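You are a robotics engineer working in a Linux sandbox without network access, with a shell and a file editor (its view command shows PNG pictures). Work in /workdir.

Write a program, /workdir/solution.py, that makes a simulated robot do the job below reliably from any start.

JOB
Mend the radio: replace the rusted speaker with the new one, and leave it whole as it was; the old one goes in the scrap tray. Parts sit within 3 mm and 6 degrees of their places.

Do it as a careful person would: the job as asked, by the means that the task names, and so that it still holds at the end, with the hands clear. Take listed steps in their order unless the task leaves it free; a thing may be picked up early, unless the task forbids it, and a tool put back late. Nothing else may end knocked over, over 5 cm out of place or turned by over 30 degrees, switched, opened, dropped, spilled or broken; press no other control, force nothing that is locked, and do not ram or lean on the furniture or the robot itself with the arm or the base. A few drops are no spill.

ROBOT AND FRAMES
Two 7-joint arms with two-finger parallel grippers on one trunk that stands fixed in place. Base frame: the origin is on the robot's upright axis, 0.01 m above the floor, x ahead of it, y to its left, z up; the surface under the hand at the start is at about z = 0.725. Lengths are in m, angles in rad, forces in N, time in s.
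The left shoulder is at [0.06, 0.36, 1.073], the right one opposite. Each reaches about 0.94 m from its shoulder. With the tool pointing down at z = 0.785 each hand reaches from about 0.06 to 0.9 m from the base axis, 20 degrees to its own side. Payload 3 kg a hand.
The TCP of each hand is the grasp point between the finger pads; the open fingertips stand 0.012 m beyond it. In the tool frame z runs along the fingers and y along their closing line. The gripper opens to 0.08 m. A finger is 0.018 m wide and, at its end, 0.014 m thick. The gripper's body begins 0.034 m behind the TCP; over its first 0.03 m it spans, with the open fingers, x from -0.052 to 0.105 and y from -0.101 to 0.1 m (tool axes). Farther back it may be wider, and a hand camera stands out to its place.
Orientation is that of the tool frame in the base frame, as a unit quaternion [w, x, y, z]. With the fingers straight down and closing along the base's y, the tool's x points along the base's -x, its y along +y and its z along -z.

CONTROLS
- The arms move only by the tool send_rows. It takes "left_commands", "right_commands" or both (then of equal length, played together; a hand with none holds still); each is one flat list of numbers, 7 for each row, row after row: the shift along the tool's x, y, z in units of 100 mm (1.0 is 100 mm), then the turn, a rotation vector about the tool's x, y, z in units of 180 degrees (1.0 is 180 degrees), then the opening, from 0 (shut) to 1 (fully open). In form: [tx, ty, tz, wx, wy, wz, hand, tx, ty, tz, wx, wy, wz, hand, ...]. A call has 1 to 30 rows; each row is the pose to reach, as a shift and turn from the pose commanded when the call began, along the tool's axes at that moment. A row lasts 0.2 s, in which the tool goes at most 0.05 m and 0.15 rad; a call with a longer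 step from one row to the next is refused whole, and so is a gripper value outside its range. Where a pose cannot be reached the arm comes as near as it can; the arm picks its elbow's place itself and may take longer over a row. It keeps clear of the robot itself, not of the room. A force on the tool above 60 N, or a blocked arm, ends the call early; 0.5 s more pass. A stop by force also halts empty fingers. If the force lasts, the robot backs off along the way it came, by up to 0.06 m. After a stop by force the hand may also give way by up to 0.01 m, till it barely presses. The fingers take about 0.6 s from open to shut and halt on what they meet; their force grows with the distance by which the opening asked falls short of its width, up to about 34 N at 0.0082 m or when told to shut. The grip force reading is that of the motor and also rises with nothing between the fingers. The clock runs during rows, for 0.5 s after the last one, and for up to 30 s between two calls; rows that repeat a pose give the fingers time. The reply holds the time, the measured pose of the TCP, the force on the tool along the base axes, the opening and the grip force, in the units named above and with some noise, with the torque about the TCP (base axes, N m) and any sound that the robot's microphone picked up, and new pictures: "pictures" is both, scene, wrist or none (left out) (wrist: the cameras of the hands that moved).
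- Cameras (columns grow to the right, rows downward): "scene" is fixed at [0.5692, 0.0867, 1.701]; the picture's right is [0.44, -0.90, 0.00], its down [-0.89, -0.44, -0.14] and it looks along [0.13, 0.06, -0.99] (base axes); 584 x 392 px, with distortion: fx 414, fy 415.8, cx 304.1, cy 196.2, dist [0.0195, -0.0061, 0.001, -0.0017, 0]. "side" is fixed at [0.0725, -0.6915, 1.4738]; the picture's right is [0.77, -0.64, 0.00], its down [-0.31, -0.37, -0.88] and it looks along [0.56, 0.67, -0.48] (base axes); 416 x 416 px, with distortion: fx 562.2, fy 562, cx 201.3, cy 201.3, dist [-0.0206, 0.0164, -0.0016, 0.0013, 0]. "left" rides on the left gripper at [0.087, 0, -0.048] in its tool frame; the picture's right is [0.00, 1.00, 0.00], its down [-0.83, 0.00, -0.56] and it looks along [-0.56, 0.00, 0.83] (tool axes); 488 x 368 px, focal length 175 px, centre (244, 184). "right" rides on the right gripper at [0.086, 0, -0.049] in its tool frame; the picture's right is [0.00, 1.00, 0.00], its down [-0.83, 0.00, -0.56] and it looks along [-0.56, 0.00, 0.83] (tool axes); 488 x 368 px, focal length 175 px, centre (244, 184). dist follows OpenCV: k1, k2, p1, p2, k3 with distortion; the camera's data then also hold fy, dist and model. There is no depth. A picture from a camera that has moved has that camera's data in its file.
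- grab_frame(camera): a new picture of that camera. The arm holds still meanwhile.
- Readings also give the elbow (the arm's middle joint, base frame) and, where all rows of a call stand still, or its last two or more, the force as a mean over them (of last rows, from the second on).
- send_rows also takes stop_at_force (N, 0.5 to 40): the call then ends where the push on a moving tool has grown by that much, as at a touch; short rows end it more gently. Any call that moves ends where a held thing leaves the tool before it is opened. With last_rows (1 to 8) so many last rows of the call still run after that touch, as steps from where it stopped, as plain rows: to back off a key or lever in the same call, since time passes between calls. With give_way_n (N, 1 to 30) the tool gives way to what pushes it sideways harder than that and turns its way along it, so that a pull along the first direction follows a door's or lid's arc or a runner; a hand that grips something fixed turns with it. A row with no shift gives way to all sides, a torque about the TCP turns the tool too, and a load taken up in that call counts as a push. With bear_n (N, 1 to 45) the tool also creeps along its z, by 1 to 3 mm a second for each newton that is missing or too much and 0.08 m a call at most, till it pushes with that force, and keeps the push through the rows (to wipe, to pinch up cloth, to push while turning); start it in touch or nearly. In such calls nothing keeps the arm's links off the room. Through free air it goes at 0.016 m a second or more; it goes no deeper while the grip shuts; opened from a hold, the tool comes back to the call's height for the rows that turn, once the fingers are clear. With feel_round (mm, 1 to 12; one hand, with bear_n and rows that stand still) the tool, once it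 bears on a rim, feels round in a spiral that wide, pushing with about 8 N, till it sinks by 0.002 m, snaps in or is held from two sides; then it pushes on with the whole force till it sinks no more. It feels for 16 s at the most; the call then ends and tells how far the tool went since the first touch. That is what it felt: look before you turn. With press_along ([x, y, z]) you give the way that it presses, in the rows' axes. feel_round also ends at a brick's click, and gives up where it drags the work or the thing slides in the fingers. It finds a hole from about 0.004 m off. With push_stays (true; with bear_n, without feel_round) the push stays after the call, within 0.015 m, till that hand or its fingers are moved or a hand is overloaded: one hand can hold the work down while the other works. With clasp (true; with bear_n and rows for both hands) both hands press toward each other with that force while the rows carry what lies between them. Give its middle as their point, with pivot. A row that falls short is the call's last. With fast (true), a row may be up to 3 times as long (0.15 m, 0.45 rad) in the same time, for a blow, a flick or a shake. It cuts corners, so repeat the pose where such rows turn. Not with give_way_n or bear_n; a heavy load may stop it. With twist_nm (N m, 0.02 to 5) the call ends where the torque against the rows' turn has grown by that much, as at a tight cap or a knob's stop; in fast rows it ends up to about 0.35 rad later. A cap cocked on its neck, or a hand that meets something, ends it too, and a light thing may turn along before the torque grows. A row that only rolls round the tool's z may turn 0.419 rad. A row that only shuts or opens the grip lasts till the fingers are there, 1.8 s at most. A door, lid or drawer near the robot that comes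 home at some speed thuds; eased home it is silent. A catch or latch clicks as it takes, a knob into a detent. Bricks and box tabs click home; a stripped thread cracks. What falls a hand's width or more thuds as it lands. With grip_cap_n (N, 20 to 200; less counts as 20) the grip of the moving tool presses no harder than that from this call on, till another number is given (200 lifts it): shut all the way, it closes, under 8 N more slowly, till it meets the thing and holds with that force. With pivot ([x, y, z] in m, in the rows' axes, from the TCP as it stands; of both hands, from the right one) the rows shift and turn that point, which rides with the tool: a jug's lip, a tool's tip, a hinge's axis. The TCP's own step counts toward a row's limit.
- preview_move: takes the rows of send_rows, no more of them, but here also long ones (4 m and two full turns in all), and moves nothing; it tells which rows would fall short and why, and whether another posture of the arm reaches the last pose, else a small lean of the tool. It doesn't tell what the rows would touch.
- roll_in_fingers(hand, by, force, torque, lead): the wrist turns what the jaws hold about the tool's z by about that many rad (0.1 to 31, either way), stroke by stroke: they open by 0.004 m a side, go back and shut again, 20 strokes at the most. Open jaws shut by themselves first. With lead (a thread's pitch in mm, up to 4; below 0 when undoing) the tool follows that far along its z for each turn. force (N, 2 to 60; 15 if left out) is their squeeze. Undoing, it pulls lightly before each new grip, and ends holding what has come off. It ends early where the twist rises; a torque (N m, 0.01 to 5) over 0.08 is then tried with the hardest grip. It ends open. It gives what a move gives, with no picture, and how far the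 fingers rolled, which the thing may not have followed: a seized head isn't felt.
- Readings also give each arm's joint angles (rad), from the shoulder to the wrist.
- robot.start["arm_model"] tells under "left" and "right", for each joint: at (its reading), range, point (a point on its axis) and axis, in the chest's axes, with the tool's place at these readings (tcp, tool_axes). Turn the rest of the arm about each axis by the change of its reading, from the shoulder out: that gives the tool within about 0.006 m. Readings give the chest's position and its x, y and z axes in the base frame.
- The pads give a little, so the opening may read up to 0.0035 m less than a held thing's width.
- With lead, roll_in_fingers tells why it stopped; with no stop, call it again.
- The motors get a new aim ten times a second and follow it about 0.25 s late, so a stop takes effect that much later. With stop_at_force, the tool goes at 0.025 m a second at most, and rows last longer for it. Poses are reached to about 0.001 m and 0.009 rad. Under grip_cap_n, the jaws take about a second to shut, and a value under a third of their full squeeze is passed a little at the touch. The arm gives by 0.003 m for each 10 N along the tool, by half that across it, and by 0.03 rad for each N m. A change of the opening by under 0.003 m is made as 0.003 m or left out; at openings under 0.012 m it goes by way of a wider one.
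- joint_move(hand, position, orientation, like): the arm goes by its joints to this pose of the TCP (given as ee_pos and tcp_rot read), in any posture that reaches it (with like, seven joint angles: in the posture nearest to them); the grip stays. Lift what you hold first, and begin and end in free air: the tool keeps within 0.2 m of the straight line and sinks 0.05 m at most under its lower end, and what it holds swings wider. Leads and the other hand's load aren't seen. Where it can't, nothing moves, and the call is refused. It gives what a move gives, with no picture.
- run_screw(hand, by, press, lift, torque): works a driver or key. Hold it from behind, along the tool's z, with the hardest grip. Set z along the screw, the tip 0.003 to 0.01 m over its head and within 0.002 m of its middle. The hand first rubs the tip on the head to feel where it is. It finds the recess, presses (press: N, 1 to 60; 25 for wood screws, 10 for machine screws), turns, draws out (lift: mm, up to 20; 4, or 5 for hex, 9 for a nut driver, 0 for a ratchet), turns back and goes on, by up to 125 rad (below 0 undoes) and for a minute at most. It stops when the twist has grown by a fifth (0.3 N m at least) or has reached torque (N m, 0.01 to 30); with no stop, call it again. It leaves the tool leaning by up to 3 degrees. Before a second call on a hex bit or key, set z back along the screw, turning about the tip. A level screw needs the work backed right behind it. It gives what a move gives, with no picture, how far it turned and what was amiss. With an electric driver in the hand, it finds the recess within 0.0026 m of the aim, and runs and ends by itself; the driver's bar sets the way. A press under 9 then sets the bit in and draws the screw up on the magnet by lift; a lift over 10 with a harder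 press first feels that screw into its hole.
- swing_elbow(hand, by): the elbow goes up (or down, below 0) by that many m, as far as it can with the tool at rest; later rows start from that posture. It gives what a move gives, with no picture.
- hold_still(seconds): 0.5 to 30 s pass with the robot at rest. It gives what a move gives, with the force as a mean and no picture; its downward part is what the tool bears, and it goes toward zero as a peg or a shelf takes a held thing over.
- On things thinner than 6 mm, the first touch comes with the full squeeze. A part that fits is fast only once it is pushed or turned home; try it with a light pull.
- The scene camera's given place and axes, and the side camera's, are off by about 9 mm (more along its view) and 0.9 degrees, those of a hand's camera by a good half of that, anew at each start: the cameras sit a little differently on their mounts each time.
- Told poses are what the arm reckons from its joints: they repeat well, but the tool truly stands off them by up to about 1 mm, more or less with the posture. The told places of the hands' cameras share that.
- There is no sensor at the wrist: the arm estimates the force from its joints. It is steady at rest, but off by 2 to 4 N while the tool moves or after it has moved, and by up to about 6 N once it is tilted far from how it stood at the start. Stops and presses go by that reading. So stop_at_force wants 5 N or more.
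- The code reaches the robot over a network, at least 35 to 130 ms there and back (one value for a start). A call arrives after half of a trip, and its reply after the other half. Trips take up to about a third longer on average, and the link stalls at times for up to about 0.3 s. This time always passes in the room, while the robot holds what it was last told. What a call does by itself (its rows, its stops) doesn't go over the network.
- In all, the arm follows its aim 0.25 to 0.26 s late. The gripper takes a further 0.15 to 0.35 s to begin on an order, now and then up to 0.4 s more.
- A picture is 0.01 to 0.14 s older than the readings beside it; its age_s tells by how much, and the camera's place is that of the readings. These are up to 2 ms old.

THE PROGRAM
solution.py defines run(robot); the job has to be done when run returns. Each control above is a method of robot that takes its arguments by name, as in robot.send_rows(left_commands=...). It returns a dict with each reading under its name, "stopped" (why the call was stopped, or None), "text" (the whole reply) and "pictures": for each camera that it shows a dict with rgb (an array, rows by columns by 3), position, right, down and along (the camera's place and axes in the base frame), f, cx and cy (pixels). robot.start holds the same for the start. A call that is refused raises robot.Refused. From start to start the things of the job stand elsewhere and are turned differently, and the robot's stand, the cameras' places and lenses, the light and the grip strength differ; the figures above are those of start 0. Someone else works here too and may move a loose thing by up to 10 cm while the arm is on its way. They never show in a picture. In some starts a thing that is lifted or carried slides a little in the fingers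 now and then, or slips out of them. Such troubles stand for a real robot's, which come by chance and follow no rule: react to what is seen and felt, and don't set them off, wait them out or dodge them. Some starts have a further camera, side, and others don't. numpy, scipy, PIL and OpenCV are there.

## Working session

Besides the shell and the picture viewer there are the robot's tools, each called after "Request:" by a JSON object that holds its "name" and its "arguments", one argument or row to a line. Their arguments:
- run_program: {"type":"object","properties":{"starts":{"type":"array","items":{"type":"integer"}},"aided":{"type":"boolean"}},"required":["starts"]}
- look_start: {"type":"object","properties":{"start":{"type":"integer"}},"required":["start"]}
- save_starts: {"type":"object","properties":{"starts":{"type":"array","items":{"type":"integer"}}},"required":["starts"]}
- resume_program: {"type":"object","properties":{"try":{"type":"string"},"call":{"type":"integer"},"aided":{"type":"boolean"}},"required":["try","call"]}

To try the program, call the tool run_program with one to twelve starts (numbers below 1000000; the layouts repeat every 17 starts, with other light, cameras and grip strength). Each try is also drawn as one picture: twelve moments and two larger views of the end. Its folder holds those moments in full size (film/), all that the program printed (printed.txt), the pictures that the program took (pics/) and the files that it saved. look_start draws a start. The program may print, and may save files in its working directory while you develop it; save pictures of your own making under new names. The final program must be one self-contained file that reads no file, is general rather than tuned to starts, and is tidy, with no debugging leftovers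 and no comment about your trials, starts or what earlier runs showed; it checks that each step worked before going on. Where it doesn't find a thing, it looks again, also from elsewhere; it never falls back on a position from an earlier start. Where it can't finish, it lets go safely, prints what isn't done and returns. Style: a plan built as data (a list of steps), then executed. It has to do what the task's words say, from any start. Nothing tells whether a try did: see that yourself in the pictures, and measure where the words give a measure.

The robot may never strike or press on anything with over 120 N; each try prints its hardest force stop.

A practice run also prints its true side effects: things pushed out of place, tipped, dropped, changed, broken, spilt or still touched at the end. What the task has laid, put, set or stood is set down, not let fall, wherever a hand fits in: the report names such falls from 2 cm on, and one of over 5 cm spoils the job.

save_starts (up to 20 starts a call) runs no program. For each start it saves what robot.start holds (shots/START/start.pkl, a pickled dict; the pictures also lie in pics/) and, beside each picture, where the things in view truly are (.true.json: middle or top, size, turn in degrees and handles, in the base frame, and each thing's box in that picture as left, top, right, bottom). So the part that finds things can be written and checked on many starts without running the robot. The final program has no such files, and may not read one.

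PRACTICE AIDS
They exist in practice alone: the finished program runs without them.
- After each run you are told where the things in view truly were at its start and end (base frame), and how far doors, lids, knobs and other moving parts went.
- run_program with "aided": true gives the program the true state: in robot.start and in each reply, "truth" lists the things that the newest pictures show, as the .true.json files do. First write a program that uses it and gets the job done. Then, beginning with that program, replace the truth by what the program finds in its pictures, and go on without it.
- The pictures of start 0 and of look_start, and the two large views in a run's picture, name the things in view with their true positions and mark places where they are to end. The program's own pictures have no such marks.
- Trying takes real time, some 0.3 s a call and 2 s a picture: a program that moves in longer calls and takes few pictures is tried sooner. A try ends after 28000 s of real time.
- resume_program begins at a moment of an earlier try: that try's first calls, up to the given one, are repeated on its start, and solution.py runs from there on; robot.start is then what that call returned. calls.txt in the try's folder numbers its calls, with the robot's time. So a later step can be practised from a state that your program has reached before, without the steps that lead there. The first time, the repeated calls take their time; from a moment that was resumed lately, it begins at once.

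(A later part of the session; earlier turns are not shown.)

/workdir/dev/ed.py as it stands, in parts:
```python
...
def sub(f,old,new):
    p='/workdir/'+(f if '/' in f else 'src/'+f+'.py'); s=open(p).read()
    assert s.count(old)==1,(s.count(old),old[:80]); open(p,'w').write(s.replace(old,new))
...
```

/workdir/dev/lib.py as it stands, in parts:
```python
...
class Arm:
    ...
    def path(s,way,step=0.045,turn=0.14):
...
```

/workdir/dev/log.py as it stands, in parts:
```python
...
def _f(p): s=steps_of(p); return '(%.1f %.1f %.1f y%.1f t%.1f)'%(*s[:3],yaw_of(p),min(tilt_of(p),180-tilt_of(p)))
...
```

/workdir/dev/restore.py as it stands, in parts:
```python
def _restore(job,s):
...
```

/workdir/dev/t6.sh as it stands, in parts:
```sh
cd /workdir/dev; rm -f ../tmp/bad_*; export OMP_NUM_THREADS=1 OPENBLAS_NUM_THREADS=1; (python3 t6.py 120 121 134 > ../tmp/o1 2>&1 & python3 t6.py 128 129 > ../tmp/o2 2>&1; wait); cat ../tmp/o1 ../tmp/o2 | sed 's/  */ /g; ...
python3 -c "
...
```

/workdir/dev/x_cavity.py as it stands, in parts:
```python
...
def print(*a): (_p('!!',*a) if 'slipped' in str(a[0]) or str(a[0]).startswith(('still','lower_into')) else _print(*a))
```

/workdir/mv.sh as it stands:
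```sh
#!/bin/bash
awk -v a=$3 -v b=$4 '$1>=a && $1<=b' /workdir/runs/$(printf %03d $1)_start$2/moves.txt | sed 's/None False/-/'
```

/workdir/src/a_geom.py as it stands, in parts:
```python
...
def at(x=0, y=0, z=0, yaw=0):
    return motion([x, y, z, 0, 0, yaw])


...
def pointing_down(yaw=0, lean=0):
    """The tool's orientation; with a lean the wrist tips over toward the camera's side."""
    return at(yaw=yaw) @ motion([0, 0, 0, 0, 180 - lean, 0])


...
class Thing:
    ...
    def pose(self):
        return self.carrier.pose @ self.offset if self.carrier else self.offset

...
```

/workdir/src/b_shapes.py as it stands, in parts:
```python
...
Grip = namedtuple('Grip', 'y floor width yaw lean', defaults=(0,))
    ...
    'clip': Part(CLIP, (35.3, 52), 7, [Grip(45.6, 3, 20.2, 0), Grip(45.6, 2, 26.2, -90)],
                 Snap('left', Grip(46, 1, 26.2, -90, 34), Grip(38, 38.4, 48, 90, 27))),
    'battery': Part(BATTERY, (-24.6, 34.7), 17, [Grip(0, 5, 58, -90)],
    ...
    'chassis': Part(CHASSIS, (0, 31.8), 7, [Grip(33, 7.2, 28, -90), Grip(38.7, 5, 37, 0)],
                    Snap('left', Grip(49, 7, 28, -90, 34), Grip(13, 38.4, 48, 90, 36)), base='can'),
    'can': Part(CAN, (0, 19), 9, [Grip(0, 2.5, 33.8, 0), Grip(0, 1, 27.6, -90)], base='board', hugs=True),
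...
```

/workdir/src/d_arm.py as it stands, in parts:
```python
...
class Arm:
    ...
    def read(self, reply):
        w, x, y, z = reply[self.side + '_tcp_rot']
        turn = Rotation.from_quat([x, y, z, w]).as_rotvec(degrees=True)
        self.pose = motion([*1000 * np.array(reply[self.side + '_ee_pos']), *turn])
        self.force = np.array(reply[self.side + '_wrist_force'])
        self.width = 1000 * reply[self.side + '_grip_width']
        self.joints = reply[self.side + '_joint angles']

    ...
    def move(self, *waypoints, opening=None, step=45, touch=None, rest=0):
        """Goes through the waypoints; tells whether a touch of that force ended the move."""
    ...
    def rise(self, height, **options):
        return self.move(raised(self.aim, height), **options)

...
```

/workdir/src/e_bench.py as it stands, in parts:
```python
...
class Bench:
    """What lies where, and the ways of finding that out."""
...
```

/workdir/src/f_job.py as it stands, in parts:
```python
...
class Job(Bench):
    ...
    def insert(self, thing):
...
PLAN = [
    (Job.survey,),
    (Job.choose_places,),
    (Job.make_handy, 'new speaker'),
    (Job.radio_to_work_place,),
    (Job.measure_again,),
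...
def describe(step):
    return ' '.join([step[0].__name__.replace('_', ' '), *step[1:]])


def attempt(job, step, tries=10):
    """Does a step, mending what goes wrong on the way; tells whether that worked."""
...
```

```bash
cd /workdir && cat src/e_bench.py
```

```text
# ---------------------------------------------------------------- the bench as seen

HEADROOM = 12  # what is carried stays this far above what it passes over


def widen(heights, cells):
    return cv2.dilate(heights, np.ones((2 * cells + 1,) * 2))


class Bench:
    """What lies where, and the ways of finding that out."""

    CELL = 4
    AREA = np.stack(np.meshgrid(np.arange(300, 1100, CELL), np.arange(-600, 1000, CELL),
                                indexing='ij'), -1)

    def __init__(self, robot):
        self.robot = robot
        self.left, self.right = Arm(robot, 'left', self.note), Arm(robot, 'right', self.note)
        self.table = TABLE_HEIGHT
        self.bare = np.zeros(self.AREA.shape[:2], bool)
        self.things = {}
        self.places = {}  # kept free for these things
        self.random = np.random.default_rng(0)
        self.snapped = SNAP_FITS
        self.radio = self.tray = None

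    # -- the model

    def home(self, name):
        """The pose of a part in the radio's frame."""
        return at(0, *np.multiply(PARTS[name].home, self.radio.scale))

    def seat(self, name):
        """Where a thing belongs; a part that fits over another is shifted with that."""
        if name == 'radio':
            return self.things['holder'].pose
        part, shift = PARTS[name], (0, 0)
        if part.hugs and self.things[part.base].carrier is self.radio:
            shift = np.clip((self.things[part.base].offset - self.home(part.base))[:2, 3], -1.3, 1.3)
        return self.radio.pose @ at(*shift) @ self.home(name)

    def assembly(self, names):
        """The shape of the housing with these parts in it."""
        solids = list(HOUSING.solids)
        for name in names:
            shift = [0, *PARTS[name].home]
            solids += [solid._replace(low=solid.low + shift, high=solid.high + shift)
                       for solid in PARTS[name].shape.solids]
        return Shape(*solids)

    def count_snaps(self, change):
        self.snapped = SNAP_FITS[:max(len(self.snapped) + change, 0)]
        self.radio.shape = self.assembly(self.snapped)

    def note(self, reply):
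        """Takes in the readings and the sounds: a snap fit snaps as it shuts and pops as it opens."""
        self.left.read(reply)
        self.right.read(reply)
        for sound in re.findall('snap|pop', ''.join(re.findall('heard.*', reply['text']))):
            self.count_snaps(1 if sound == 'snap' else -1)

    def whole(self, thing):
        """A thing as it looks with the loose parts that lie in it."""
        if thing is not self.radio or 'chassis' in self.snapped:
            return thing
        names = [name for name in PARTS if self.things[name].carrier is thing]
        return Thing(self.assembly(names), thing.pose, thing.scale, thing.name)

    def others(self, *left_out):
        return [thing for thing in self.things.values()
                if thing not in left_out and thing.name not in self.snapped]

    def standing(self, *left_out):
        """The things on the table, without those left out and whatever rides on them or an arm."""
        away = [*left_out, self.held_by(self.left), self.held_by(self.right)]
        return [thing for thing in self.others(*away) if not (thing.carrier and thing.carrier in away)]

    def other(self, arm):
        return self.right if arm is self.left else self.left

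    def held_by(self, arm):
        return next((thing for thing in self.things.values() if thing.carrier is arm), None)

    def lose(self, thing, why):
        """Gives up on where a loose thing was thought to be."""
        thing.lost = True
        raise Trouble(why)

    def cells(self, points):
        index = np.round((points[..., :2] - self.AREA[0, 0]) / self.CELL).astype(int)
        return tuple(np.moveaxis(np.clip(index, 0, np.array(self.bare.shape) - 1), -1, 0))

    def plane(self, height=0):
        return np.dstack([self.AREA, np.full(self.bare.shape, self.table + height)])

    def relief(self, things):
        """A map of how high these things stand above the table."""
        heights = np.zeros(self.bare.shape, np.float32)
        blocks = [carry(thing.frame, corners_of(solid)) for thing in things
                  for solid in thing.shape.solids]
        for corners in sorted(blocks, key=lambda corners: corners[:, 2].max()):
            hull = cv2.convexHull(np.int32(np.transpose(self.cells(corners)[::-1])))
            cv2.fillConvexPoly(heights, hull, corners[:, 2].max() - self.table)
        return heights

    def blobs(self, mask, smallest):
        """The connected areas of a map that cover so many square millimetres, largest first."""
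        _, labels, stats, _ = cv2.connectedComponentsWithStats(np.uint8(mask))
        areas = stats[:, cv2.CC_STAT_AREA] * self.CELL ** 2
        return [self.AREA[labels == k] for k in np.argsort(-areas) if k and areas[k] >= smallest]

    def table_top(self):
        hull = cv2.convexHull(np.int32(np.transpose(self.cells(self.blobs(self.bare, 0)[0])[::-1])))
        return cv2.fillConvexPoly(np.zeros(self.bare.shape, np.uint8), hull, 1)

    def room(self, free):
        """A map of how far it is to the nearest place that isn't free."""
        return self.CELL * cv2.distanceTransform(np.uint8(free), cv2.DIST_L2, 5)

    def obstacles(self, *left_out):
        """A map of heights that also counts the places kept free, and takes unknown things as steep."""
        kept = [self.things[name].moved_to(pose) for name, pose in self.places.items()
                if self.things[name] not in left_out]
        known = widen(self.relief(self.standing()), 3) > 0
        unknown = ~self.bare & ~known & (self.table_top().cumsum(0) > 2)
        guess = 1.5 * self.room(unknown) + 10 * unknown
        return np.maximum(self.relief(self.standing(*left_out) + kept), np.float32(guess))

    # -- getting about

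    def clearing(self, tools, points, heights):
        """For each tool pose: the height at which these points on the tool pass over a map of heights."""
        swept = carry(tools, points)
        lack = widen(heights, 4)[self.cells(swept)] + self.table + HEADROOM - swept[..., 2]
        return tools[..., 2, 3] + lack.max(-1)

    def low_way(self, arm, straight):
        """The way for a load: bent round high things and the table's edge, and close over the rest."""
        held = self.held_by(arm)
        load = carry(inv(arm.pose), held.points)
        bulges = lattice((150, 30), (150, 30), None, None, None, None)[:, None] - np.eye(4)
        ways = straight + np.sin(np.linspace(0, np.pi, len(straight)))[:, None, None] * bulges
        least = self.clearing(ways, np.concatenate([hand_points(arm.width), load]), self.obstacles(held))
        least[:, [0, -1]] = np.maximum(least[:, [0, -1]], straight[[0, -1], 2, 3])
        strides = norm(np.gradient(ways[..., :2, 3], axis=1), axis=2)
        gone = strides.cumsum(1)
        ways[..., 2, 3] = (least[:, None] - np.abs(gone[:, None] - gone[..., None])).max(2)
        brink = np.clip(50 - self.room(self.table_top()), 0, 40)[self.cells(carry(ways, load))].max(2)
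        risk = ways[..., 2, 3] - self.table - 15 + 3 * brink + 50 * np.maximum(10 - arm.spare_reach(ways), 0)
        return ways[(strides * risk).sum(1).argmin()]

    def travel(self, arm, goal, opening=None):
        """Takes a hand to a pose, over whatever stands between."""
        if abs(arm.joints[0]) > 1.9:
            self.stand_by(arm)
        if abs(yaw_of(goal) - yaw_of(arm.aim)) > 170:
            self.travel(arm, arm.within_reach(at(*arm.aim[:2, 3], self.table + 110) @ pointing_down()))
        distance, angle = apart(arm.aim, goal)
        shares = np.linspace(0, 1, int(max(distance / 18, angle / 7)) + 2)
        straight = np.array([between(arm.aim, goal, share) for share in shares])
        if self.held_by(arm):
            arm.move(*self.low_way(arm, straight), goal, step=30, rest=1)
        else:
            points = hand_points(max(arm.width, opening or 0))
            cruise = self.clearing(straight, points, self.relief(self.standing())).max() + 10
            up, over = (raised(pose, max(cruise - pose[2, 3], 0)) for pose in (arm.aim, goal))
            arm.move(up, over, goal, opening=opening, rest=1)
        if apart(arm.pose, goal)[0] > 4:
            arm.aim = arm.pose
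            arm.move(goal, rest=1)

    def stand_by(self, arm):
        goal = at(620, 480 * arm.sign, self.table + 220) @ pointing_down(-45 * arm.sign)
        if apart(arm.aim, goal)[0] > 20:
            arm.move(raised(arm.aim, max(0, self.table + 140 - arm.aim[2, 3])), goal)
            with suppress(self.robot.Refused):
                arm.unwind()

    def look(self, arm):
        picture = self.robot.grab_frame(camera=arm.side)['pictures'][arm.side]
        if not arm.lens:
            self.measure_lens(arm, picture)
        view = View(picture, arm.lens)
        other = self.other(arm)
        view.hands = arm.hand(view.tool) + other.hand(other.pose)
        view.width = arm.width
        self.bare |= view.colour_at('table', self.plane()) == 1
        return view

    def look_at(self, arm, target, distance, yaw=0, elevation=88):
        """A picture from that far off the target, looking toward yaw and down by the elevation.

        Where the arm doesn't reach that far, it looks less steeply.
        """
        for down in range(elevation, 49, -2):
            tool = pointing_down(yaw, CAMERA_ELEVATION - down)
            eye = target - (at(yaw=yaw) @ motion([0, 0, 0, 0, down, 0]))[:3, 0] * distance
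            goal = at(*eye - tool[:3, :3] @ CAMERA_PLACE) @ tool
            if arm.spare_reach(goal) > 25:
                break
        self.stand_by(self.other(arm))
        self.travel(arm, arm.within_reach(goal), None if self.held_by(arm) else 80)
        return self.look(arm)

    # -- calibration

    def measure_lens(self, arm, picture):
        """Finds from the fingers in its picture how a camera sits, and what it shows as white."""
        lens = Lens(inv(arm.pose) @ told_pose(picture))
        view, edges = View(picture, lens), finger_outline(arm.width)
        frames = lattice((15, 1), (15, 1), (27, 1.5), None, None, None) @ inv(lens.mount)
        frame = frames[view.edge_score(frames, edges).argmax()]
        steps, (share,) = fit([(view, edges)], lambda steps: [motion(steps) @ frame],
                              (3, 3, 3, 0, 0.5, 0.5))
        if share < 0.6:
            raise Trouble(f'the {arm.side} fingers do not show in their camera')
        lens.error = inv(motion(steps) @ frame @ lens.mount)
        spots = [(9, side * (arm.width / 2 + y), z) for side in (1, -1) for y, z in FINGER_WHITE]
        columns, rows = np.round(view.project(carry(view.tool, np.array(spots)))).astype(int).T
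        lens.white = np.median(picture['rgb'][rows, columns], 0)
        arm.lens = lens

    def measure_table(self):
        """Finds the table's height by touching a bare place of it."""
        arm = self.left
        merit = np.minimum(self.room(self.bare), 80) - 0.1 * norm(self.AREA - LOOKOUTS.mean(0) + (80, 0), axis=2)
        x, y = self.AREA.reshape(-1, 2)[merit.argmax()]
        above = at(x, y, self.table + 45) @ pointing_down()
        arm.move(raised(above, 150), raised(above, 50), opening=0)
        if arm.move(above, step=5, touch=9) or not arm.rise(-60, step=4, touch=7):
            raise Trouble('the table is not where it seemed')
        self.table = arm.pose[2, 3] - fingertip_depth(0)
        arm.rise(150)

    def measure_radio(self, directions):
        """Fits the radio's pose and size, and the left camera's seat, to views from all round."""
        radio, lens, views = self.radio, self.left.lens, []
        for yaw, elevation in directions:
            middle = (radio.pose @ at(0, 10, 40))[:3, 3]
            view = self.look_at(self.left, middle, 150, yaw_of(radio.pose) + yaw, elevation)
            views.append(view)
        poses = radio.pose @ lattice((9, 1), (9, 1), None, None, None, (3, 1.5))
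        trials = [Thing(radio.shape, radio.pose, radio.scale * k) for k in (0.94, 0.97, 1, 1.03, 1.06)]
        merit = [sum(scores(view, trial, view.hands, poses) for view in views) for trial in trials]
        size, place = np.unravel_index(np.argmax(merit), np.shape(merit))
        radio.scale = trials[size].scale
        radio.put(poses[place])

        def to_cameras(steps):
            error = lens.error @ motion(steps[:6])
            frame = radio.pose @ motion(steps[6:12]) @ np.diag([radio.scale + steps[12]] * 3 + [1])
            return ([inv(view.told @ error) @ frame for view in views]
                    + [inv(lens.mount @ error)] * len(views))

        for _ in range(2):
            holder = self.things.get('holder') or Thing(HOLDER, radio.pose, radio.scale)
            radio.sightings = [(view, outline(radio, view.eye, [holder, *view.hands])) for view in views]
            fingers = [(view, finger_outline(view.width)) for view in views]
            steps, shares = fit(radio.sightings + fingers, to_cameras,
                                (2, 2, 2, 0.7, 0.7, 0.7, 3, 3, 0, 0, 0, 2, 0.03))
            lens.error = lens.error @ motion(steps[:6])
            radio.put(radio.pose @ motion(steps[6:12]))
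            radio.scale += steps[12]
        if np.mean(shares[:len(views)]) < 0.45:
            raise Trouble('the radio does not look as it should')
        return views

    # -- finding things

    def spot(self, thing, view, poses):
        """The best match of a thing in a picture among widely spread poses, or None."""
        others = [other for other in self.others(thing) if other.carrier is not thing] + view.hands
        thing, found = self.whole(thing), []
        above = thing.moved_to(np.eye(4))
        spots = patches(above, np.array([0, 0, 1e4]))
        merit = np.concatenate([view.colour_score(inv(view.camera) @ some @ above.frame, spots)
                                for some in np.array_split(poses, len(poses) // 4000 + 1)])
        near = lattice((8, 1.6), (8, 1.6), None, None, None, None if thing.shape.round else (8, 2))
        while len(found) < 6 and merit.max(initial=0) > 0.35:
            pose = poses[merit.argmax()]
            found.append(match(view, thing.moved_to(pose), others, pose, near, (3, 3, 1, 0, 0, 3)))
            alike = (norm(poses[:, :3, 3] - pose[:3, 3], axis=1) < 20) & (poses[:, :3, 1] @ pose[:3, 1] > 0.9)
            merit[alike] = 0
        return max((one for one in found if quality(one) > 1.38), key=quality, default=None)

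    def likely_poses(self, view, colour, height, yaws, floor=0):
        """Upright poses wherever that colour shows at that height over the table."""
        shows = view.colour_at(colour, self.plane(height)) * self.table_top() == 1
        shows &= norm(self.AREA - view.eye[:2], axis=2) < 1.3 * (view.eye[2] - self.table)
        steps = [(x, y, self.table + floor, 0, 0, yaw)
                 for x, y in self.AREA[::2, ::2][shows[::2, ::2]] for yaw in yaws]
        return motion(steps) if steps else np.zeros((0, 4, 4))

    def find_radio(self, views):
        """Looks closely wherever the clip's orange shows beside the holder's blue."""
        merit = 1
        for colour, height in (('blue', 8), ('orange', 62)):
            shows = sum(view.colour_at(colour, self.plane(height)) == 1 for view in views)
            merit = merit * cv2.GaussianBlur(np.float32(shows), (0, 0), 10)
        for yaw in (0, -40, 0):
            x, y = self.AREA.reshape(-1, 2)[merit.argmax()]
            view = self.look_at(self.left, np.array([x, y, self.table + 40]), 210, yaw, 68)
            poses = self.likely_poses(view, 'orange', 62, range(0, 360, 10), HOLDER_FLOOR) @ at(y=-35)
            trials = [Thing(self.assembly(self.snapped), np.eye(4), size, 'radio') for size in np.arange(0.86, 1.15, 0.04)]
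            found = [(one, trial) for trial in trials for one in [self.spot(trial, view, poses)] if one]
            if found:
                one, trial = max(found, key=lambda pair: quality(pair[0]))
                return trial.moved_to(level(one.pose, self.table + HOLDER_FLOOR))
            if yaw:
                merit[norm(self.AREA - (x, y), axis=2) < 100] = 0
        raise Trouble('the radio is not to be seen')

    def find_tray(self, views):
        """Notes where the tray is, by the first picture that shows it whole."""
        for view in views:
            red = np.uint8(view.colour_at('red', self.plane(TRAY_RIM)) == 1)
            for blob in self.blobs(cv2.morphologyEx(red, cv2.MORPH_CLOSE, np.ones((3, 3))), 4000):
                (x, y), sides, yaw = cv2.minAreaRect(np.float32(blob))
                if min(sides) > 65 and max(sides) < 150:
                    shape = tray_shape(*np.divide(sides, 2) + 2)
                    self.things['tray'] = self.tray = Thing(shape, at(x, y, self.table, yaw), name='tray')
                    return
        raise Trouble('the scrap tray is not to be seen')

    def lookouts(self, near=None):
        """Views from above: first of a place, then of the table round it."""
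        places = LOOKOUTS if near is None else [near, *sorted(LOOKOUTS, key=lambda place: norm(place - near))]
        for x, y in places:
            yield self.look_at(self.left, np.array([x, y, self.table]), 260, elevation=74)

    def check_tray(self, view):
        spots = patches(self.tray, view.eye, self.others(self.tray) + view.hands)
        if view.colour_score(inv(view.camera) @ self.tray.frame, spots) < 0.6:
            self.lose(self.tray, 'the scrap tray is not where it was')

    def search_places(self, thing, overviews):
        """Where to look for a thing: where it was last, then what stands out in views from above."""
        if not overviews:
            yield (thing.pose @ thing.middle)[:3, 3]
        yield from Search(self, thing, overviews or list(self.lookouts())).places(LOOKOUTS.mean(0), 600)

    def find(self, thing, overviews=()):
        """Finds how a thing lies, wherever and whichever way up, from three sides."""
        for place in self.search_places(thing, overviews):
            for _ in range(2):
                place = np.array([*place[:2], self.table + 20])
                views = [self.look_at(self.left, place, 180, yaw, elevation)
                         for yaw, elevation in ((-55, 62), (0, 86), (55, 62))]
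                if not (self.radio.lost or self.radio.carrier):
                    self.track(self.radio, views[1])
                pose = Search(self, thing, views).best_lie(place)
                if pose is None:
                    break
                before, place = place, (pose @ thing.middle)[:3, 3]
                if norm((place - before)[:2]) < 60:
                    turned = thing.shape.symmetric and pose[:3, 1] @ thing.pose[:3, 1] < 0
                    thing.put(pose @ at(yaw=180 * turned))
                    return thing.touch()
        raise Trouble(f'the {thing.name} is not to be seen')

    def track(self, thing, view, leeway=12):
        """Updates the pose of a resting thing from a picture; tells whether it was there."""
        others = self.others(thing) + view.hands
        turn = None if thing.shape.round else (leeway / 2, 1.5)
        spread = (3, 3, 0.15, 0, 0, 0 if thing.shape.round else 3)
        found = match(view, thing, others, thing.pose,
                      lattice((leeway, 1.5), (leeway, 1.5), None, None, None, turn), spread, 3)
        if quality(found) < 1.6 and not thing.carrier:
            poses = thing.pose @ lattice((112, 8), (112, 8), None, None, None, turn and (30, 10))
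            free = self.relief(self.standing(thing))[self.cells(poses[:, :3, 3])] == 0
            moved = self.spot(thing, view, poses[free])
            if moved and quality(moved) > quality(found) + 0.1:
                found, thing.sightings = moved, []
        if thing.sightings:
            unmoved = refine(view, thing, others, thing.pose, spread, thing.sightings)
            if believable(unmoved) and unmoved.edges > found.edges - 0.2:
                found = unmoved
            else:
                thing.sightings = []
        if not believable(found):
            return False
        found = refine(view, thing.moved_to(found.pose), others, found.pose, spread, thing.sightings)
        thing.sightings = [found.sighting, *thing.sightings[:2]]
        thing.put(raised(found.pose, thing.pose[2, 3] - found.pose[2, 3]), thing.carrier)
        return True

    def track_held(self, arm, view):
        """Updates how a thing lies in the fingers from a picture, and notes whether it slid."""
        thing = self.held_by(arm)
        seen, others = thing.moved_to(view.tool @ thing.offset), self.standing() + view.hands
        found = refine(view, seen, others, view.tool, (0.4, 0.4, 0.2, 0.1, 0.15, 0.4))
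        slid = match(view, seen, others, view.tool,
                     lattice((12, 1.2), None, (12, 1.2), None, (20, 2), None), (1, 0.3, 1, 0.2, 2, 0.5))
        if slid.edges > found.edges + 0.15 and max(apart(slid.pose, seen.pose)) > 1.5:
            found, thing.askew = slid, True
        thing.offset = inv(view.tool) @ found.pose
```

```bash
cd /workdir && cat dev/restore.py; cat mkdev.sh; cat > tmp/x1.py <<'EOF'

def run(robot):
    b=Bench.__new__(Bench); b.count_snaps=lambda c:_bi.print('SNAP',c)
    b.left,b.right=Arm(robot,'left',b.note),Arm(robot,'right',b.note)
    L,R=b.left,b.right
    def pic(n):
        for c in ('left','right'):
            r=robot.grab_frame(camera=c); cv2.imwrite('%s_%s.png'%(n,c),r['pictures'][c]['rgb'][...,::-1])
            tr=r.get('truth') or []
            _bi.print(n,c,[(t['name'],t['centre'],t.get('tilt')) for t in (tr.get('things') if isinstance(tr,dict) else tr) if 'radio' in t['name']])
    R.aim=at(*(np.array([694.4,97.2,750.7])-R.pose[:3,3]))@R.pose; R.opening=45.2
    pic('a')
    R.move(at(702.3,98.1,783)@pointing_down(83.3,36),step=6)
    for k in range(8):
        _bi.print(_f(R.pose),R.force,R.width,_f(L.pose),L.force)
        if k in (0,3,7): pic('b%d'%k)
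        R.rise(4,step=3)
EOF
./mkdev.sh tmp/x1.py
```

```text
def _restore(job,s):
    job.table=s['table']; job.bare=np.unpackbits(s['bare'])[:job.bare.size].reshape(job.bare.shape)>0
    job.snapped=list(s['snapped']); job.places=dict(s['places'])
    for side,a in s['arms'].items():
        arm=getattr(job,side); arm.pose,arm.aim,arm.width,arm.opening=a['pose'],a['aim'],a['width'],a['opening']
        arm.load=a.get('load')
        if a['lens']: arm.lens=Lens(a['lens']['mount']); vars(arm.lens).update(a['lens'])
    job.things={n:Thing(Shape(*[Solid(*x) for x in t['solids']]),t['offset'],t['scale'],n) for n,t in s['things'].items()}
    for n,t in s['things'].items():
        c=t['carrier']; job.things[n].carrier=c and (job.things[c] if c in job.things else getattr(job,c)); job.things[n].lost=t['lost']
        vars(job.things[n]).update(t.get('extra',{}))
    job.radio=job.things.get('radio'); job.tray=job.things.get('tray')
    for n,t in job.things.items():
        if n in PARTS: t.shape=PARTS[n].shape
        if n=='holder': t.shape=HOLDER
        if n=='radio': t.shape=job.assembly(job.snapped)
    return job
#!/bin/bash
cd /workdir; cat src/[a-z]_*.py dev/log.py "$@" > solution.py; python3 -m py_compile solution.py
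```

Request:
{"name": "resume_program", "arguments": {
  "try": "040_start117",
  "call": 176,
  "aided": true
}}

```text
start 117: the program ran to its end; ended at 303 s after 17 calls; force stops 0; side effects: mend case was pushed out of place; mend case is still touched; mend chassis is still touched; picture: runs/041_start117/film.png
truly, at the start (base frame, m): new speaker middle [0.735, -0.078, 0.741], turned -118.0 degrees; radio chassis middle [0.815, 0.149, 0.781], turned -96.0 degrees; flat battery pack middle [0.813, 0.126, 0.783], turned -96.0 degrees; belt clip middle [0.819, 0.183, 0.797], turned -96.0 degrees; scrap tray top [0.739, 0.379, 0.738], turned -96.0 degrees; log book middle [0.589, -0.319, 0.743], turned -92.0 degrees
truly, at the end (base frame, m): new speaker middle [0.596, -0.129, 0.741], turned -118.0 degrees; speaker retainer middle [0.697, 0.056, 0.777], turned -98.0 degrees; circuit board middle [0.702, 0.085, 0.78], turned -98.0 degrees; shield can middle [0.702, 0.085, 0.782], turned -98.0 degrees; radio chassis middle [0.704, 0.088, 0.799], turned -97.0 degrees; flat battery pack middle [0.652, -0.05, 0.742], turned -95.0 degrees; belt clip middle [0.621, 0.191, 0.74], turned -96.0 degrees; rusted speaker middle [0.696, 0.054, 0.775], turned -98.0 degrees; scrap tray top [0.739, 0.379, 0.738], turned -96.0 degrees; radio housing middle [0.707, 0.134, 0.776], turned -98.0 degrees; scrap tray middle [0.739, 0.379, 0.745], turned -96.0 degrees; radio service leaflet middle [1.118, 0.246, 0.868], turned -86.0 degrees; log book middle [0.589, -0.319, 0.743], turned -92.0 degrees
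a left [('radio chassis', [0.702, 0.088, 0.774], 1), ('radio housing', [0.706, 0.138, 0.762], 0), ('radio service leaflet', [1.118, 0.246, 0.868], 0)]
a right [('radio chassis', [0.702, 0.088, 0.774], 1), ('radio housing', [0.706, 0.138, 0.762], 0), ('radio service leaflet', [1.118, 0.246, 0.868], 0)]
(703.4 99.2 785.2 y83.5 t35.4) [-6.1 -2.5  4.3] 47.0 (707.6 134.2 789.8 y-96.2 t34.1) [ 5.   1.6 -3.2]
b0 left [('radio chassis', [0.703, 0.088, 0.776], 0), ('radio housing', [0.707, 0.138, 0.764], 3), ('radio service leaflet', [1.118, 0.246, 0.868], 0)]
b0 right [('radio chassis', [0.703, 0.088, 0.776], 0), ('radio housing', [0.707, 0.138, 0.764], 3), ('radio service leaflet', [1.118, 0.246, 0.868], 0)]
(703.2 98.8 785.7 y83.4 t35.2) [-5.1 -1.5 -0.7] 47.0 (707.4 133.9 790.3 y-96.4 t34.1) [ 3.8  1.6 -1.1]
(703.3 98.6 787.0 y83.4 t35.2) [-2.2 -1.2 -4.8] 46.699999999999996 (707.4 133.7 791.9 y-96.4 t34.3) [2.5 1.2 1.3]
(703.7 98.5 789.9 y83.3 t35.1) [ -2.3  -1.3 -10.9] 46.699999999999996 (707.9 133.7 794.6 y-96.4 t34.4) [1.2 1.5 8.1]
b3 left [('radio chassis', [0.703, 0.087, 0.782], 0), ('radio housing', [0.707, 0.137, 0.769], 4), ('radio service leaflet', [1.118, 0.246, 0.868], 0)]
b3 right [('radio chassis', [0.703, 0.087, 0.782], 0), ('radio housing', [0.707, 0.137, 0.769], 4), ('radio service leaflet', [1.118, 0.246, 0.868], 0)]
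(703.5 98.8 793.3 y83.3 t34.8) [ -0.1  -2.  -17.6] 46.4 (708.2 134.1 797.2 y-96.6 t34.5) [-0.9  1.5 13.2]
(703.8 98.9 796.5 y83.3 t34.8) [ -0.5  -2.9 -19.9] 46.1 (708.8 134.2 799.0 y-96.7 t34.6) [ 0.3  2.2 16.7]
(704.3 98.9 799.9 y83.4 t34.7) [ -0.6  -2.3 -23.2] 45.8 (709.4 134.5 800.5 y-96.7 t34.7) [ 0.6  3.1 19.2]
(704.6 99.0 803.1 y83.5 t34.7) [ -2.2  -2.9 -23.3] 45.8 (710.1 134.6 801.5 y-96.6 t34.9) [ 1.5  3.  21.1]
b7 left [('radio chassis', [0.704, 0.087, 0.795], 8), ('radio housing', [0.708, 0.135, 0.776], 10), ('radio service leaflet', [1.118, 0.246, 0.868], 0)]
b7 right [('radio chassis', [0.704, 0.087, 0.795], 8), ('radio housing', [0.708, 0.135, 0.776], 10), ('radio service leaflet', [1.118, 0.246, 0.868], 0)]
```

```bash
cd /workdir/runs/041_start117 && python3 -c "
import cv2,numpy as np
im=[cv2.resize(cv2.imread(n+'.png')[90:300,120:370],None,fx=2.6,fy=2.6,interpolation=cv2.INTER_CUBIC) for n in ('a_right','b7_right')]
cv2.imwrite('/workdir/tmp/a.png',np.hstack(im))"
```

```text
(no output)
```

View /workdir/tmp/a.png

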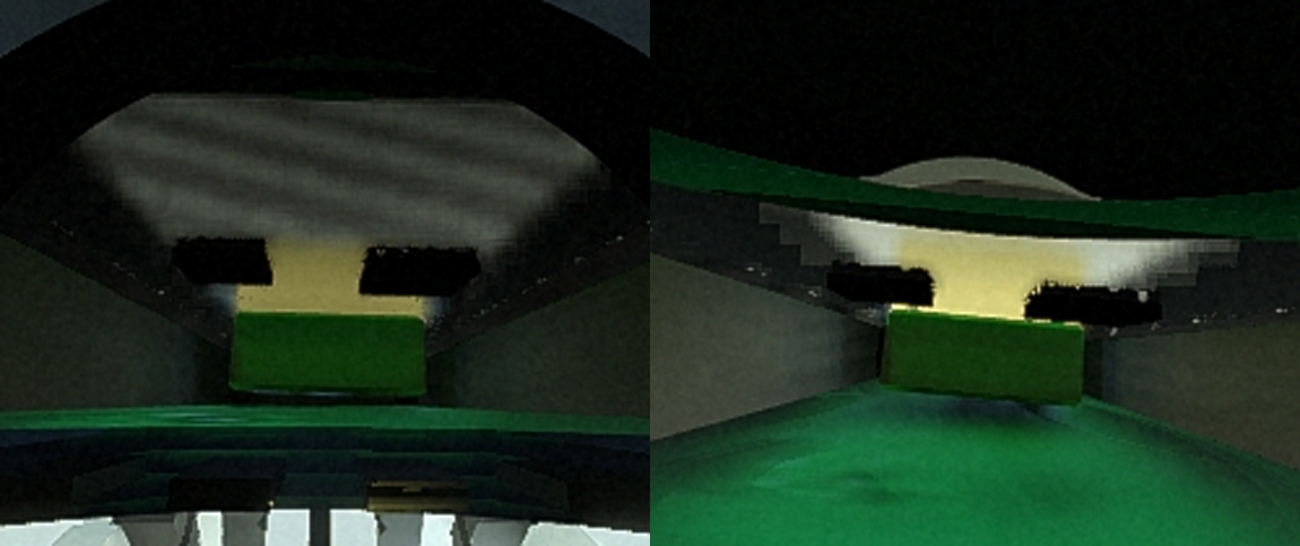

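```bash
cd /workdir && cat > tmp/sink.py <<'EOF'
import glob,re,numpy as np
for f in sorted(glob.glob('runs/0[2-4]*/moves.txt')):
    seq=[];out=[]
    for l in open(f):
        p=l.split()
        m=re.search(r'pose \((\S+) (\S+) (\S+) y(\S+) t(\S+)\) F (\S+) (\S+) (\S+) w (\S+)',l)
        if not m: continue
        v=list(map(float,m.groups()))
        if p[1]=='right' and p[2]=='strain' and v[7]>0: seq.append(v)
        elif p[2]!='strain' and seq:
            a=np.array(seq); seq=[]
            if a[:,7].max()>38: out.append('t%.0f w%.1f>%.1f F%.0f dz '%(a[0,4],a[0,8],a[-1,8],a[:,7].max())+' '.join('%.1f'%(np.interp(F,np.maximum.accumulate(a[:,7]),a[:,2])-a[0,2]) for F in (20,30,40,50,56) if F<a[:,7].max()+4))
    if out: print(f[5:-10],' | '.join(out))
EOF
python3 tmp/sink.py | tail -40
```

```text
029_start106 t27 w49.0>49.0 F53 dz -0.9 -1.3 -1.7 -2.1 -2.3
029_start109 t36 w51.0>51.0 F52 dz -0.6 -1.2 -1.8 -2.4
029_start114 t27 w52.0>52.0 F38 dz -0.6 -1.0 -1.4 | t36 w51.9>52.4 F50 dz -0.6 -1.2 -1.8 -2.0
030_start129 t36 w37.3>37.3 F41 dz -0.8 -1.4 -1.8
030_start134 t36 w37.1>37.1 F39 dz -0.8 -1.5 -2.1
037_start117 t36 w37.7>37.7 F52 dz -0.6 -1.1 -1.8 -2.2
037_start118 t27 w41.0>41.0 F52 dz -0.7 -0.8 -1.3 -1.9 -2.0
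038_start124 t36 w39.9>39.9 F53 dz -0.9 -1.5 -2.0 -2.8 -3.0
038_start125 t36 w39.0>39.0 F52 dz -0.6 -1.1 -1.6 -2.4 -2.5
038_start126 t27 w41.5>41.5 F53 dz -0.9 -1.3 -1.6 -1.9 -2.1
039_start124 t36 w40.0>37.9 F52 dz -0.8 -1.2 -1.6 -2.3 -3.2 | t36 w39.8>37.6 F53 dz -0.6 -1.2 -1.7 -2.4 -3.2 | t36 w39.8>37.4 F52 dz -0.7 -1.4 -1.8 -3.3 | t37 w39.6>37.4 F54 dz -0.9 -1.3 -1.8 -3.2 -3.4 | t36 w39.6>37.2 F53 dz -0.4 -1.1 -1.5 -3.1 -3.1
039_start126 t27 w41.3>41.4 F53 dz -0.6 -0.9 -1.4 -2.0 -2.2 | t36 w41.8>41.9 F42 dz -0.7 -1.5 -1.9
039_start130 t36 w39.5>39.5 F54 dz -0.9 -1.3 -2.1 -2.6 -2.8
040_start117 t36 w45.5>47.0 F54 dz -0.4 -1.0 -1.9 -2.5 -2.8
040_start124 t36 w48.0>48.0 F52 dz -0.9 -1.4 -2.0 -2.6 -2.7
040_start126 t27 w50.2>50.2 F51 dz -0.8 -1.0 -1.3 -1.7 | t36 w49.9>49.9 F44 dz -0.6 -1.2 -1.9
040_start130 t36 w47.5>47.5 F52 dz -0.7 -1.3 -1.9 -2.5
```

```bash
cd /workdir && cat dev/ed.py; cat > mkres.sh <<'EOF'
#!/bin/bash
# mkres.sh RUNDIR CALL 'first step' NSTEPS [extra.py]
cd /workdir
python3 - "$@" <<'PY' > tmp/res.py
import sys,base64,zlib
d,c,first,n=sys.argv[1:5]
b=base64.b64encode(zlib.compress(open('runs/%s/s%03d.pkl'%(d,int(c)),'rb').read())).decode()
print(open('dev/restore.py').read())
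print('''
def _run(robot):
    import base64,zlib
    job=_restore(Job(robot),_pk.loads(zlib.decompress(base64.b64decode(%r))))
    k=[describe(s) for s in PLAN].index(%r)
    for step in PLAN[k:k+%s]:
        if not attempt(job,step): return print('FAILED',describe(step))
    print('done')
'''%(b,first,n))
PY
./mkdev.sh tmp/res.py "${@:5}"
EOF
chmod +x mkres.sh
cat > tmp/e.py <<'EOF'
import sys; sys.path.insert(0,'/workdir/dev')
from ed import *
sub('b_shapes','Grip(38, 38.4, 48, 90, 27)','Grip(38, 38.4, 57, 90, 27)')
sub('b_shapes','Grip(13, 38.4, 48, 90, 36)','Grip(13, 38.4, 57, 90, 36)')
EOF
python3 tmp/e.py; ./mkres.sh 040_start117 140 'take out chassis' 1
```

```text
import re
def sub(f,old,new):
    p='/workdir/'+(f if '/' in f else 'src/'+f+'.py'); s=open(p).read()
    assert s.count(old)==1,(s.count(old),old[:80]); open(p,'w').write(s.replace(old,new))
def fn(f,name,new):
    """replace a whole function or method by new text"""
    p='/workdir/src/'+f+'.py'; L=open(p).read().split('\n')
    idx=[i for i,l in enumerate(L) if re.match(r'\s*def %s\('%name,l)]; assert len(idx)==1,(name,idx)
    i=idx[0]; ind=len(L[i])-len(L[i].lstrip()); j=i+1
    while j<len(L) and (not L[j].strip() or len(L[j])-len(L[j].lstrip())>ind): j+=1
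    k=j
    while not L[j-1].strip(): j-=1
    if new.strip(): L[i:j]=new.strip('\n').split('\n')
    else: L[i:k]=[]
    open(p,'w').write('\n'.join(L))
```

Request:
{"name": "resume_program", "arguments": {
  "try": "040_start117",
  "call": 140,
  "aided": true
}}

```text
start 117: the program ran to its end; ended at 358 s after 69 calls; force stops 1, the hardest at 60 N; side effects: mend case was pushed out of place; picture: runs/042_start117/film.png
truly, at the start (base frame, m): new speaker middle [0.735, -0.078, 0.741], turned -118.0 degrees; radio chassis middle [0.815, 0.149, 0.781], turned -96.0 degrees; flat battery pack middle [0.813, 0.126, 0.783], turned -96.0 degrees; belt clip middle [0.819, 0.183, 0.797], turned -96.0 degrees; scrap tray top [0.739, 0.379, 0.738], turned -96.0 degrees; log book middle [0.589, -0.319, 0.743], turned -92.0 degrees
truly, at the end (base frame, m): new speaker middle [0.596, -0.129, 0.741], turned -118.0 degrees; circuit board middle [0.701, 0.088, 0.756], turned -97.0 degrees; shield can middle [0.701, 0.088, 0.757], turned -97.0 degrees; radio chassis middle [0.749, 0.535, 0.744], turned -97.0 degrees; flat battery pack middle [0.652, -0.05, 0.742], turned -95.0 degrees; belt clip middle [0.621, 0.191, 0.74], turned -96.0 degrees; scrap tray top [0.739, 0.379, 0.738], turned -96.0 degrees; scrap tray middle [0.739, 0.379, 0.745], turned -96.0 degrees; yellow t-shirt middle [0.764, -0.468, 0.739], its own corners (two of the hem, then the upper outer ends) [[1.003, -0.213, 0.736], [0.95, -0.708, 0.736], [0.601, -0.82, 0.737], [0.942, -0.188, 0.737]], the middle of its top edge [0.888, -0.569, 0.74], 61% lying open; log book middle [0.589, -0.319, 0.743], turned -92.0 degrees; radio housing middle [0.706, 0.137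, 0.762], turned -97.0 degrees
[31] take out chassis: stopped in row 2 (right hand): the force on the tool passed its limit at 60 N (the readings are from after the stop); the commanded 
[45] take out chassis: the load slipped in the left hand
[69] done
calls 69 pics 10 sim 358 real 103
```

```bash
cd /workdir && ./mv.sh 42 117 5 45 | cut -c1-150
```

```text
5 left travel 4 - aim (706.6 133.8 827.0 y-96.9 t34.1) pose (706.6 133.9 827.0 y-97.1 t34.3) F -2 -0 1.1 w 41.8 j -0.2 0.8 0.6
6 right touch_down 7 9 False aim (702.4 98.0 794.7 y83.2 t35.9) pose (702.6 97.9 795.0 y83.3 t35.6) F 0 -2 -0.7 w 53.4 j 0.2 1.1 0.4
7 right rise 7 7 True aim (702.4 98.0 785.9 y83.2 t35.9) pose (703.1 98.0 785.9 y83.3 t35.6) F -0 -1 -0.3 w 53.4 j 0.3 1.1 0.4
8 left poise 1 - aim (706.6 133.8 827.0 y-96.8 t34.1) pose (706.6 133.9 827.0 y-96.9 t34.4) F -2 -1 1.5 w 41.8 j -0.2 0.8 0.6
9 left poise 5 9 False aim (706.8 133.7 802.3 y-96.9 t34.1) pose (707.2 133.5 802.6 y-97.1 t34.3) F -1 1 1.6 w 41.8 j -0.2 0.9 0.5
10 left rise 6 7 False aim (706.7 133.8 787.1 y-96.9 t34.1) pose (706.4 134.0 787.1 y-97.1 t34.3) F -1 0 1.1 w 41.8 j -0.2 0.9 0.5
11 left open_to 2 - aim (706.7 133.8 787.0 y-96.9 t34.2) pose (706.9 133.8 786.9 y-96.9 t34.4) F -2 1 1.8 w 26.1 j -0.2 0.9 0.5
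12 right strain 4 - aim (702.4 97.8 780.9 y83.2 t35.9) pose (703.3 98.1 785.8 y83.3 t35.6) F -4 -2 8.4 w 53.4 j 0.2 1.1 0.4
13 right strain 2 - aim (701.8 97.4 778.2 y83.2 t35.9) pose (703.3 98.0 785.7 y83.3 t36.0) F -2 -2 13.3 w 53.4 j 0.2 1.1 0.4
14 left strain 2 - aim (706.8 133.9 788.7 y-96.9 t34.2) pose (706.9 133.7 786.9 y-96.9 t34.2) F 2 1 -2.5 w 26.1 j -0.2 0.9 0.5
15 right strain 3 - aim (701.4 97.2 775.0 y83.2 t35.9) pose (703.3 98.0 785.7 y83.3 t36.2) F -4 -2 18.5 w 53.4 j 0.2 1.1 0.4
16 right strain 2 - aim (700.7 96.8 773.6 y83.2 t35.9) pose (703.2 98.0 785.7 y83.3 t36.2) F -3 -0 19.5 w 53.4 j 0.2 1.1 0.5
17 left strain 2 - aim (707.1 134.0 791.0 y-96.9 t34.2) pose (706.7 133.8 787.0 y-96.8 t34.2) F 4 0 -9.2 w 26.1 j -0.2 0.9 0.5
18 right strain 3 - aim (700.2 96.7 769.2 y83.2 t35.9) pose (703.0 98.0 785.6 y83.5 t36.3) F -6 -2 28.6 w 53.4 j 0.2 1.1 0.5
19 right strain 2 - aim (699.2 96.3 767.8 y83.2 t35.9) pose (703.0 98.0 785.6 y83.5 t36.4) F -4 -1 29.5 w 53.4 j 0.2 1.1 0.5
20 left strain 2 - aim (707.8 134.0 793.3 y-96.9 t34.2) pose (706.6 133.8 787.0 y-96.8 t34.2) F 5 -1 -13.7 w 26.1 j -0.2 0.9 0.5
21 right strain 3 - aim (698.5 96.2 764.6 y83.2 t35.9) pose (702.8 98.0 785.6 y83.4 t36.5) F -3 -1 34.0 w 53.4 j 0.2 1.1 0.5
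22 right strain 2 - aim (698.1 96.1 762.7 y83.2 t35.9) pose (702.8 98.0 785.6 y83.4 t36.5) F -4 -1 37.6 w 53.4 j 0.2 1.1 0.5
23 left strain 2 - aim (708.6 133.9 795.6 y-96.9 t34.2) pose (706.4 133.9 787.0 y-96.8 t34.2) F 4 0 -17.4 w 26.1 j -0.2 0.9 0.5
24 right strain 2 - aim (697.5 95.9 760.2 y83.2 t35.9) pose (702.7 97.9 785.5 y83.4 t36.7) F -3 -0 41.8 w 53.4 j 0.2 1.1 0.5
25 left strain 2 - aim (709.3 133.9 798.0 y-96.9 t34.2) pose (706.5 133.5 787.0 y-96.8 t34.2) F 3 1 -23.0 w 26.1 j -0.2 0.9 0.5
26 right strain 3 - aim (697.0 95.8 756.5 y83.2 t35.9) pose (702.7 97.9 785.5 y83.4 t36.7) F -6 -2 47.5 w 53.4 j 0.2 1.1 0.5
27 right strain 2 - aim (696.1 95.6 754.6 y83.2 t35.9) pose (702.6 97.8 785.5 y83.4 t36.8) F -3 -1 50.1 w 53.4 j 0.2 1.1 0.5
28 left strain 2 - aim (709.8 134.1 800.3 y-96.9 t34.2) pose (706.4 133.5 787.0 y-96.8 t34.2) F 5 1 -27.7 w 26.1 j -0.2 0.9 0.5
29 left strain 2 - aim (710.6 134.2 802.7 y-96.9 t34.2) pose (706.3 133.5 787.0 y-96.8 t34.2) F 5 -0 -31.4 w 26.1 j -0.2 0.9 0.5
30 left strain 2 - aim (711.3 134.1 805.2 y-96.9 t34.2) pose (706.4 133.3 787.4 y-96.8 t34.0) F 3 0 -34.4 w 26.1 j -0.2 0.9 0.5
32 left open_to 2 - aim (707.0 133.4 789.0 y-96.9 t34.5) pose (707.1 133.3 789.0 y-97.0 t34.6) F -1 -1 3.8 w 26.1 j -0.2 0.9 0.6
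33 left rise 11 7 True aim (707.0 133.4 788.2 y-96.9 t34.5) pose (707.5 132.9 788.2 y-97.1 t34.5) F -2 0 4.4 w 26.1 j -0.2 0.9 0.6
34 left open_to 2 - aim (706.9 133.5 787.9 y-96.9 t34.3) pose (706.8 133.6 787.3 y-97.0 t34.0) F -2 0 1.4 w 34.2 j -0.2 0.9 0.5
35 left rise 7 - aim (706.9 133.3 854.2 y-96.9 t34.2) pose (707.0 132.9 853.9 y-96.9 t34.0) F -1 -0 1.8 w 34.2 j -0.3 0.8 0.6
36 right rise 9 - aim (697.8 95.8 843.8 y83.3 t36.2) pose (701.9 96.4 865.3 y83.4 t36.8) F -1 -0 -1.5 w 53.4 j 0.2 0.9 0.5
37 right stand_by 15 - aim (621.3 -479.9 959.0 y45.0 t0.2) pose (624.2 -479.6 969.6 y44.9 t0.8) F 1 -1 -1.6 w 53.4 j -0.2 0.2 0.0
38 left travel 8 - aim (704.8 118.5 854.2 y-96.8 t0.2) pose (704.9 118.1 854.1 y-96.6 t0.6) F -0 1 0.9 w 41.2 j 0.2 0.7 0.2
40 left poise 1 - aim (705.5 117.9 854.2 y-97.6 t0.0) pose (705.6 117.5 854.2 y-97.6 t0.2) F -0 0 1.8 w 41.2 j 0.2 0.7 0.2
41 left poise 11 9 False aim (705.4 118.2 799.4 y-97.6 t0.0) pose (705.3 118.3 799.9 y-97.6 t0.2) F -1 0 1.2 w 41.2 j 0.2 0.8 0.2
43 left rise 6 7 False aim (705.4 118.2 784.4 y-97.6 t0.1) pose (705.4 118.2 784.6 y-97.6 t0.2) F -1 -0 1.2 w 41.2 j 0.2 0.8 0.2
44 left open_to 2 - aim (705.4 118.2 784.5 y-97.6 t0.1) pose (705.4 118.2 784.6 y-97.6 t0.2) F -1 0 1.2 w 26.1 j 0.2 0.8 0.2
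```

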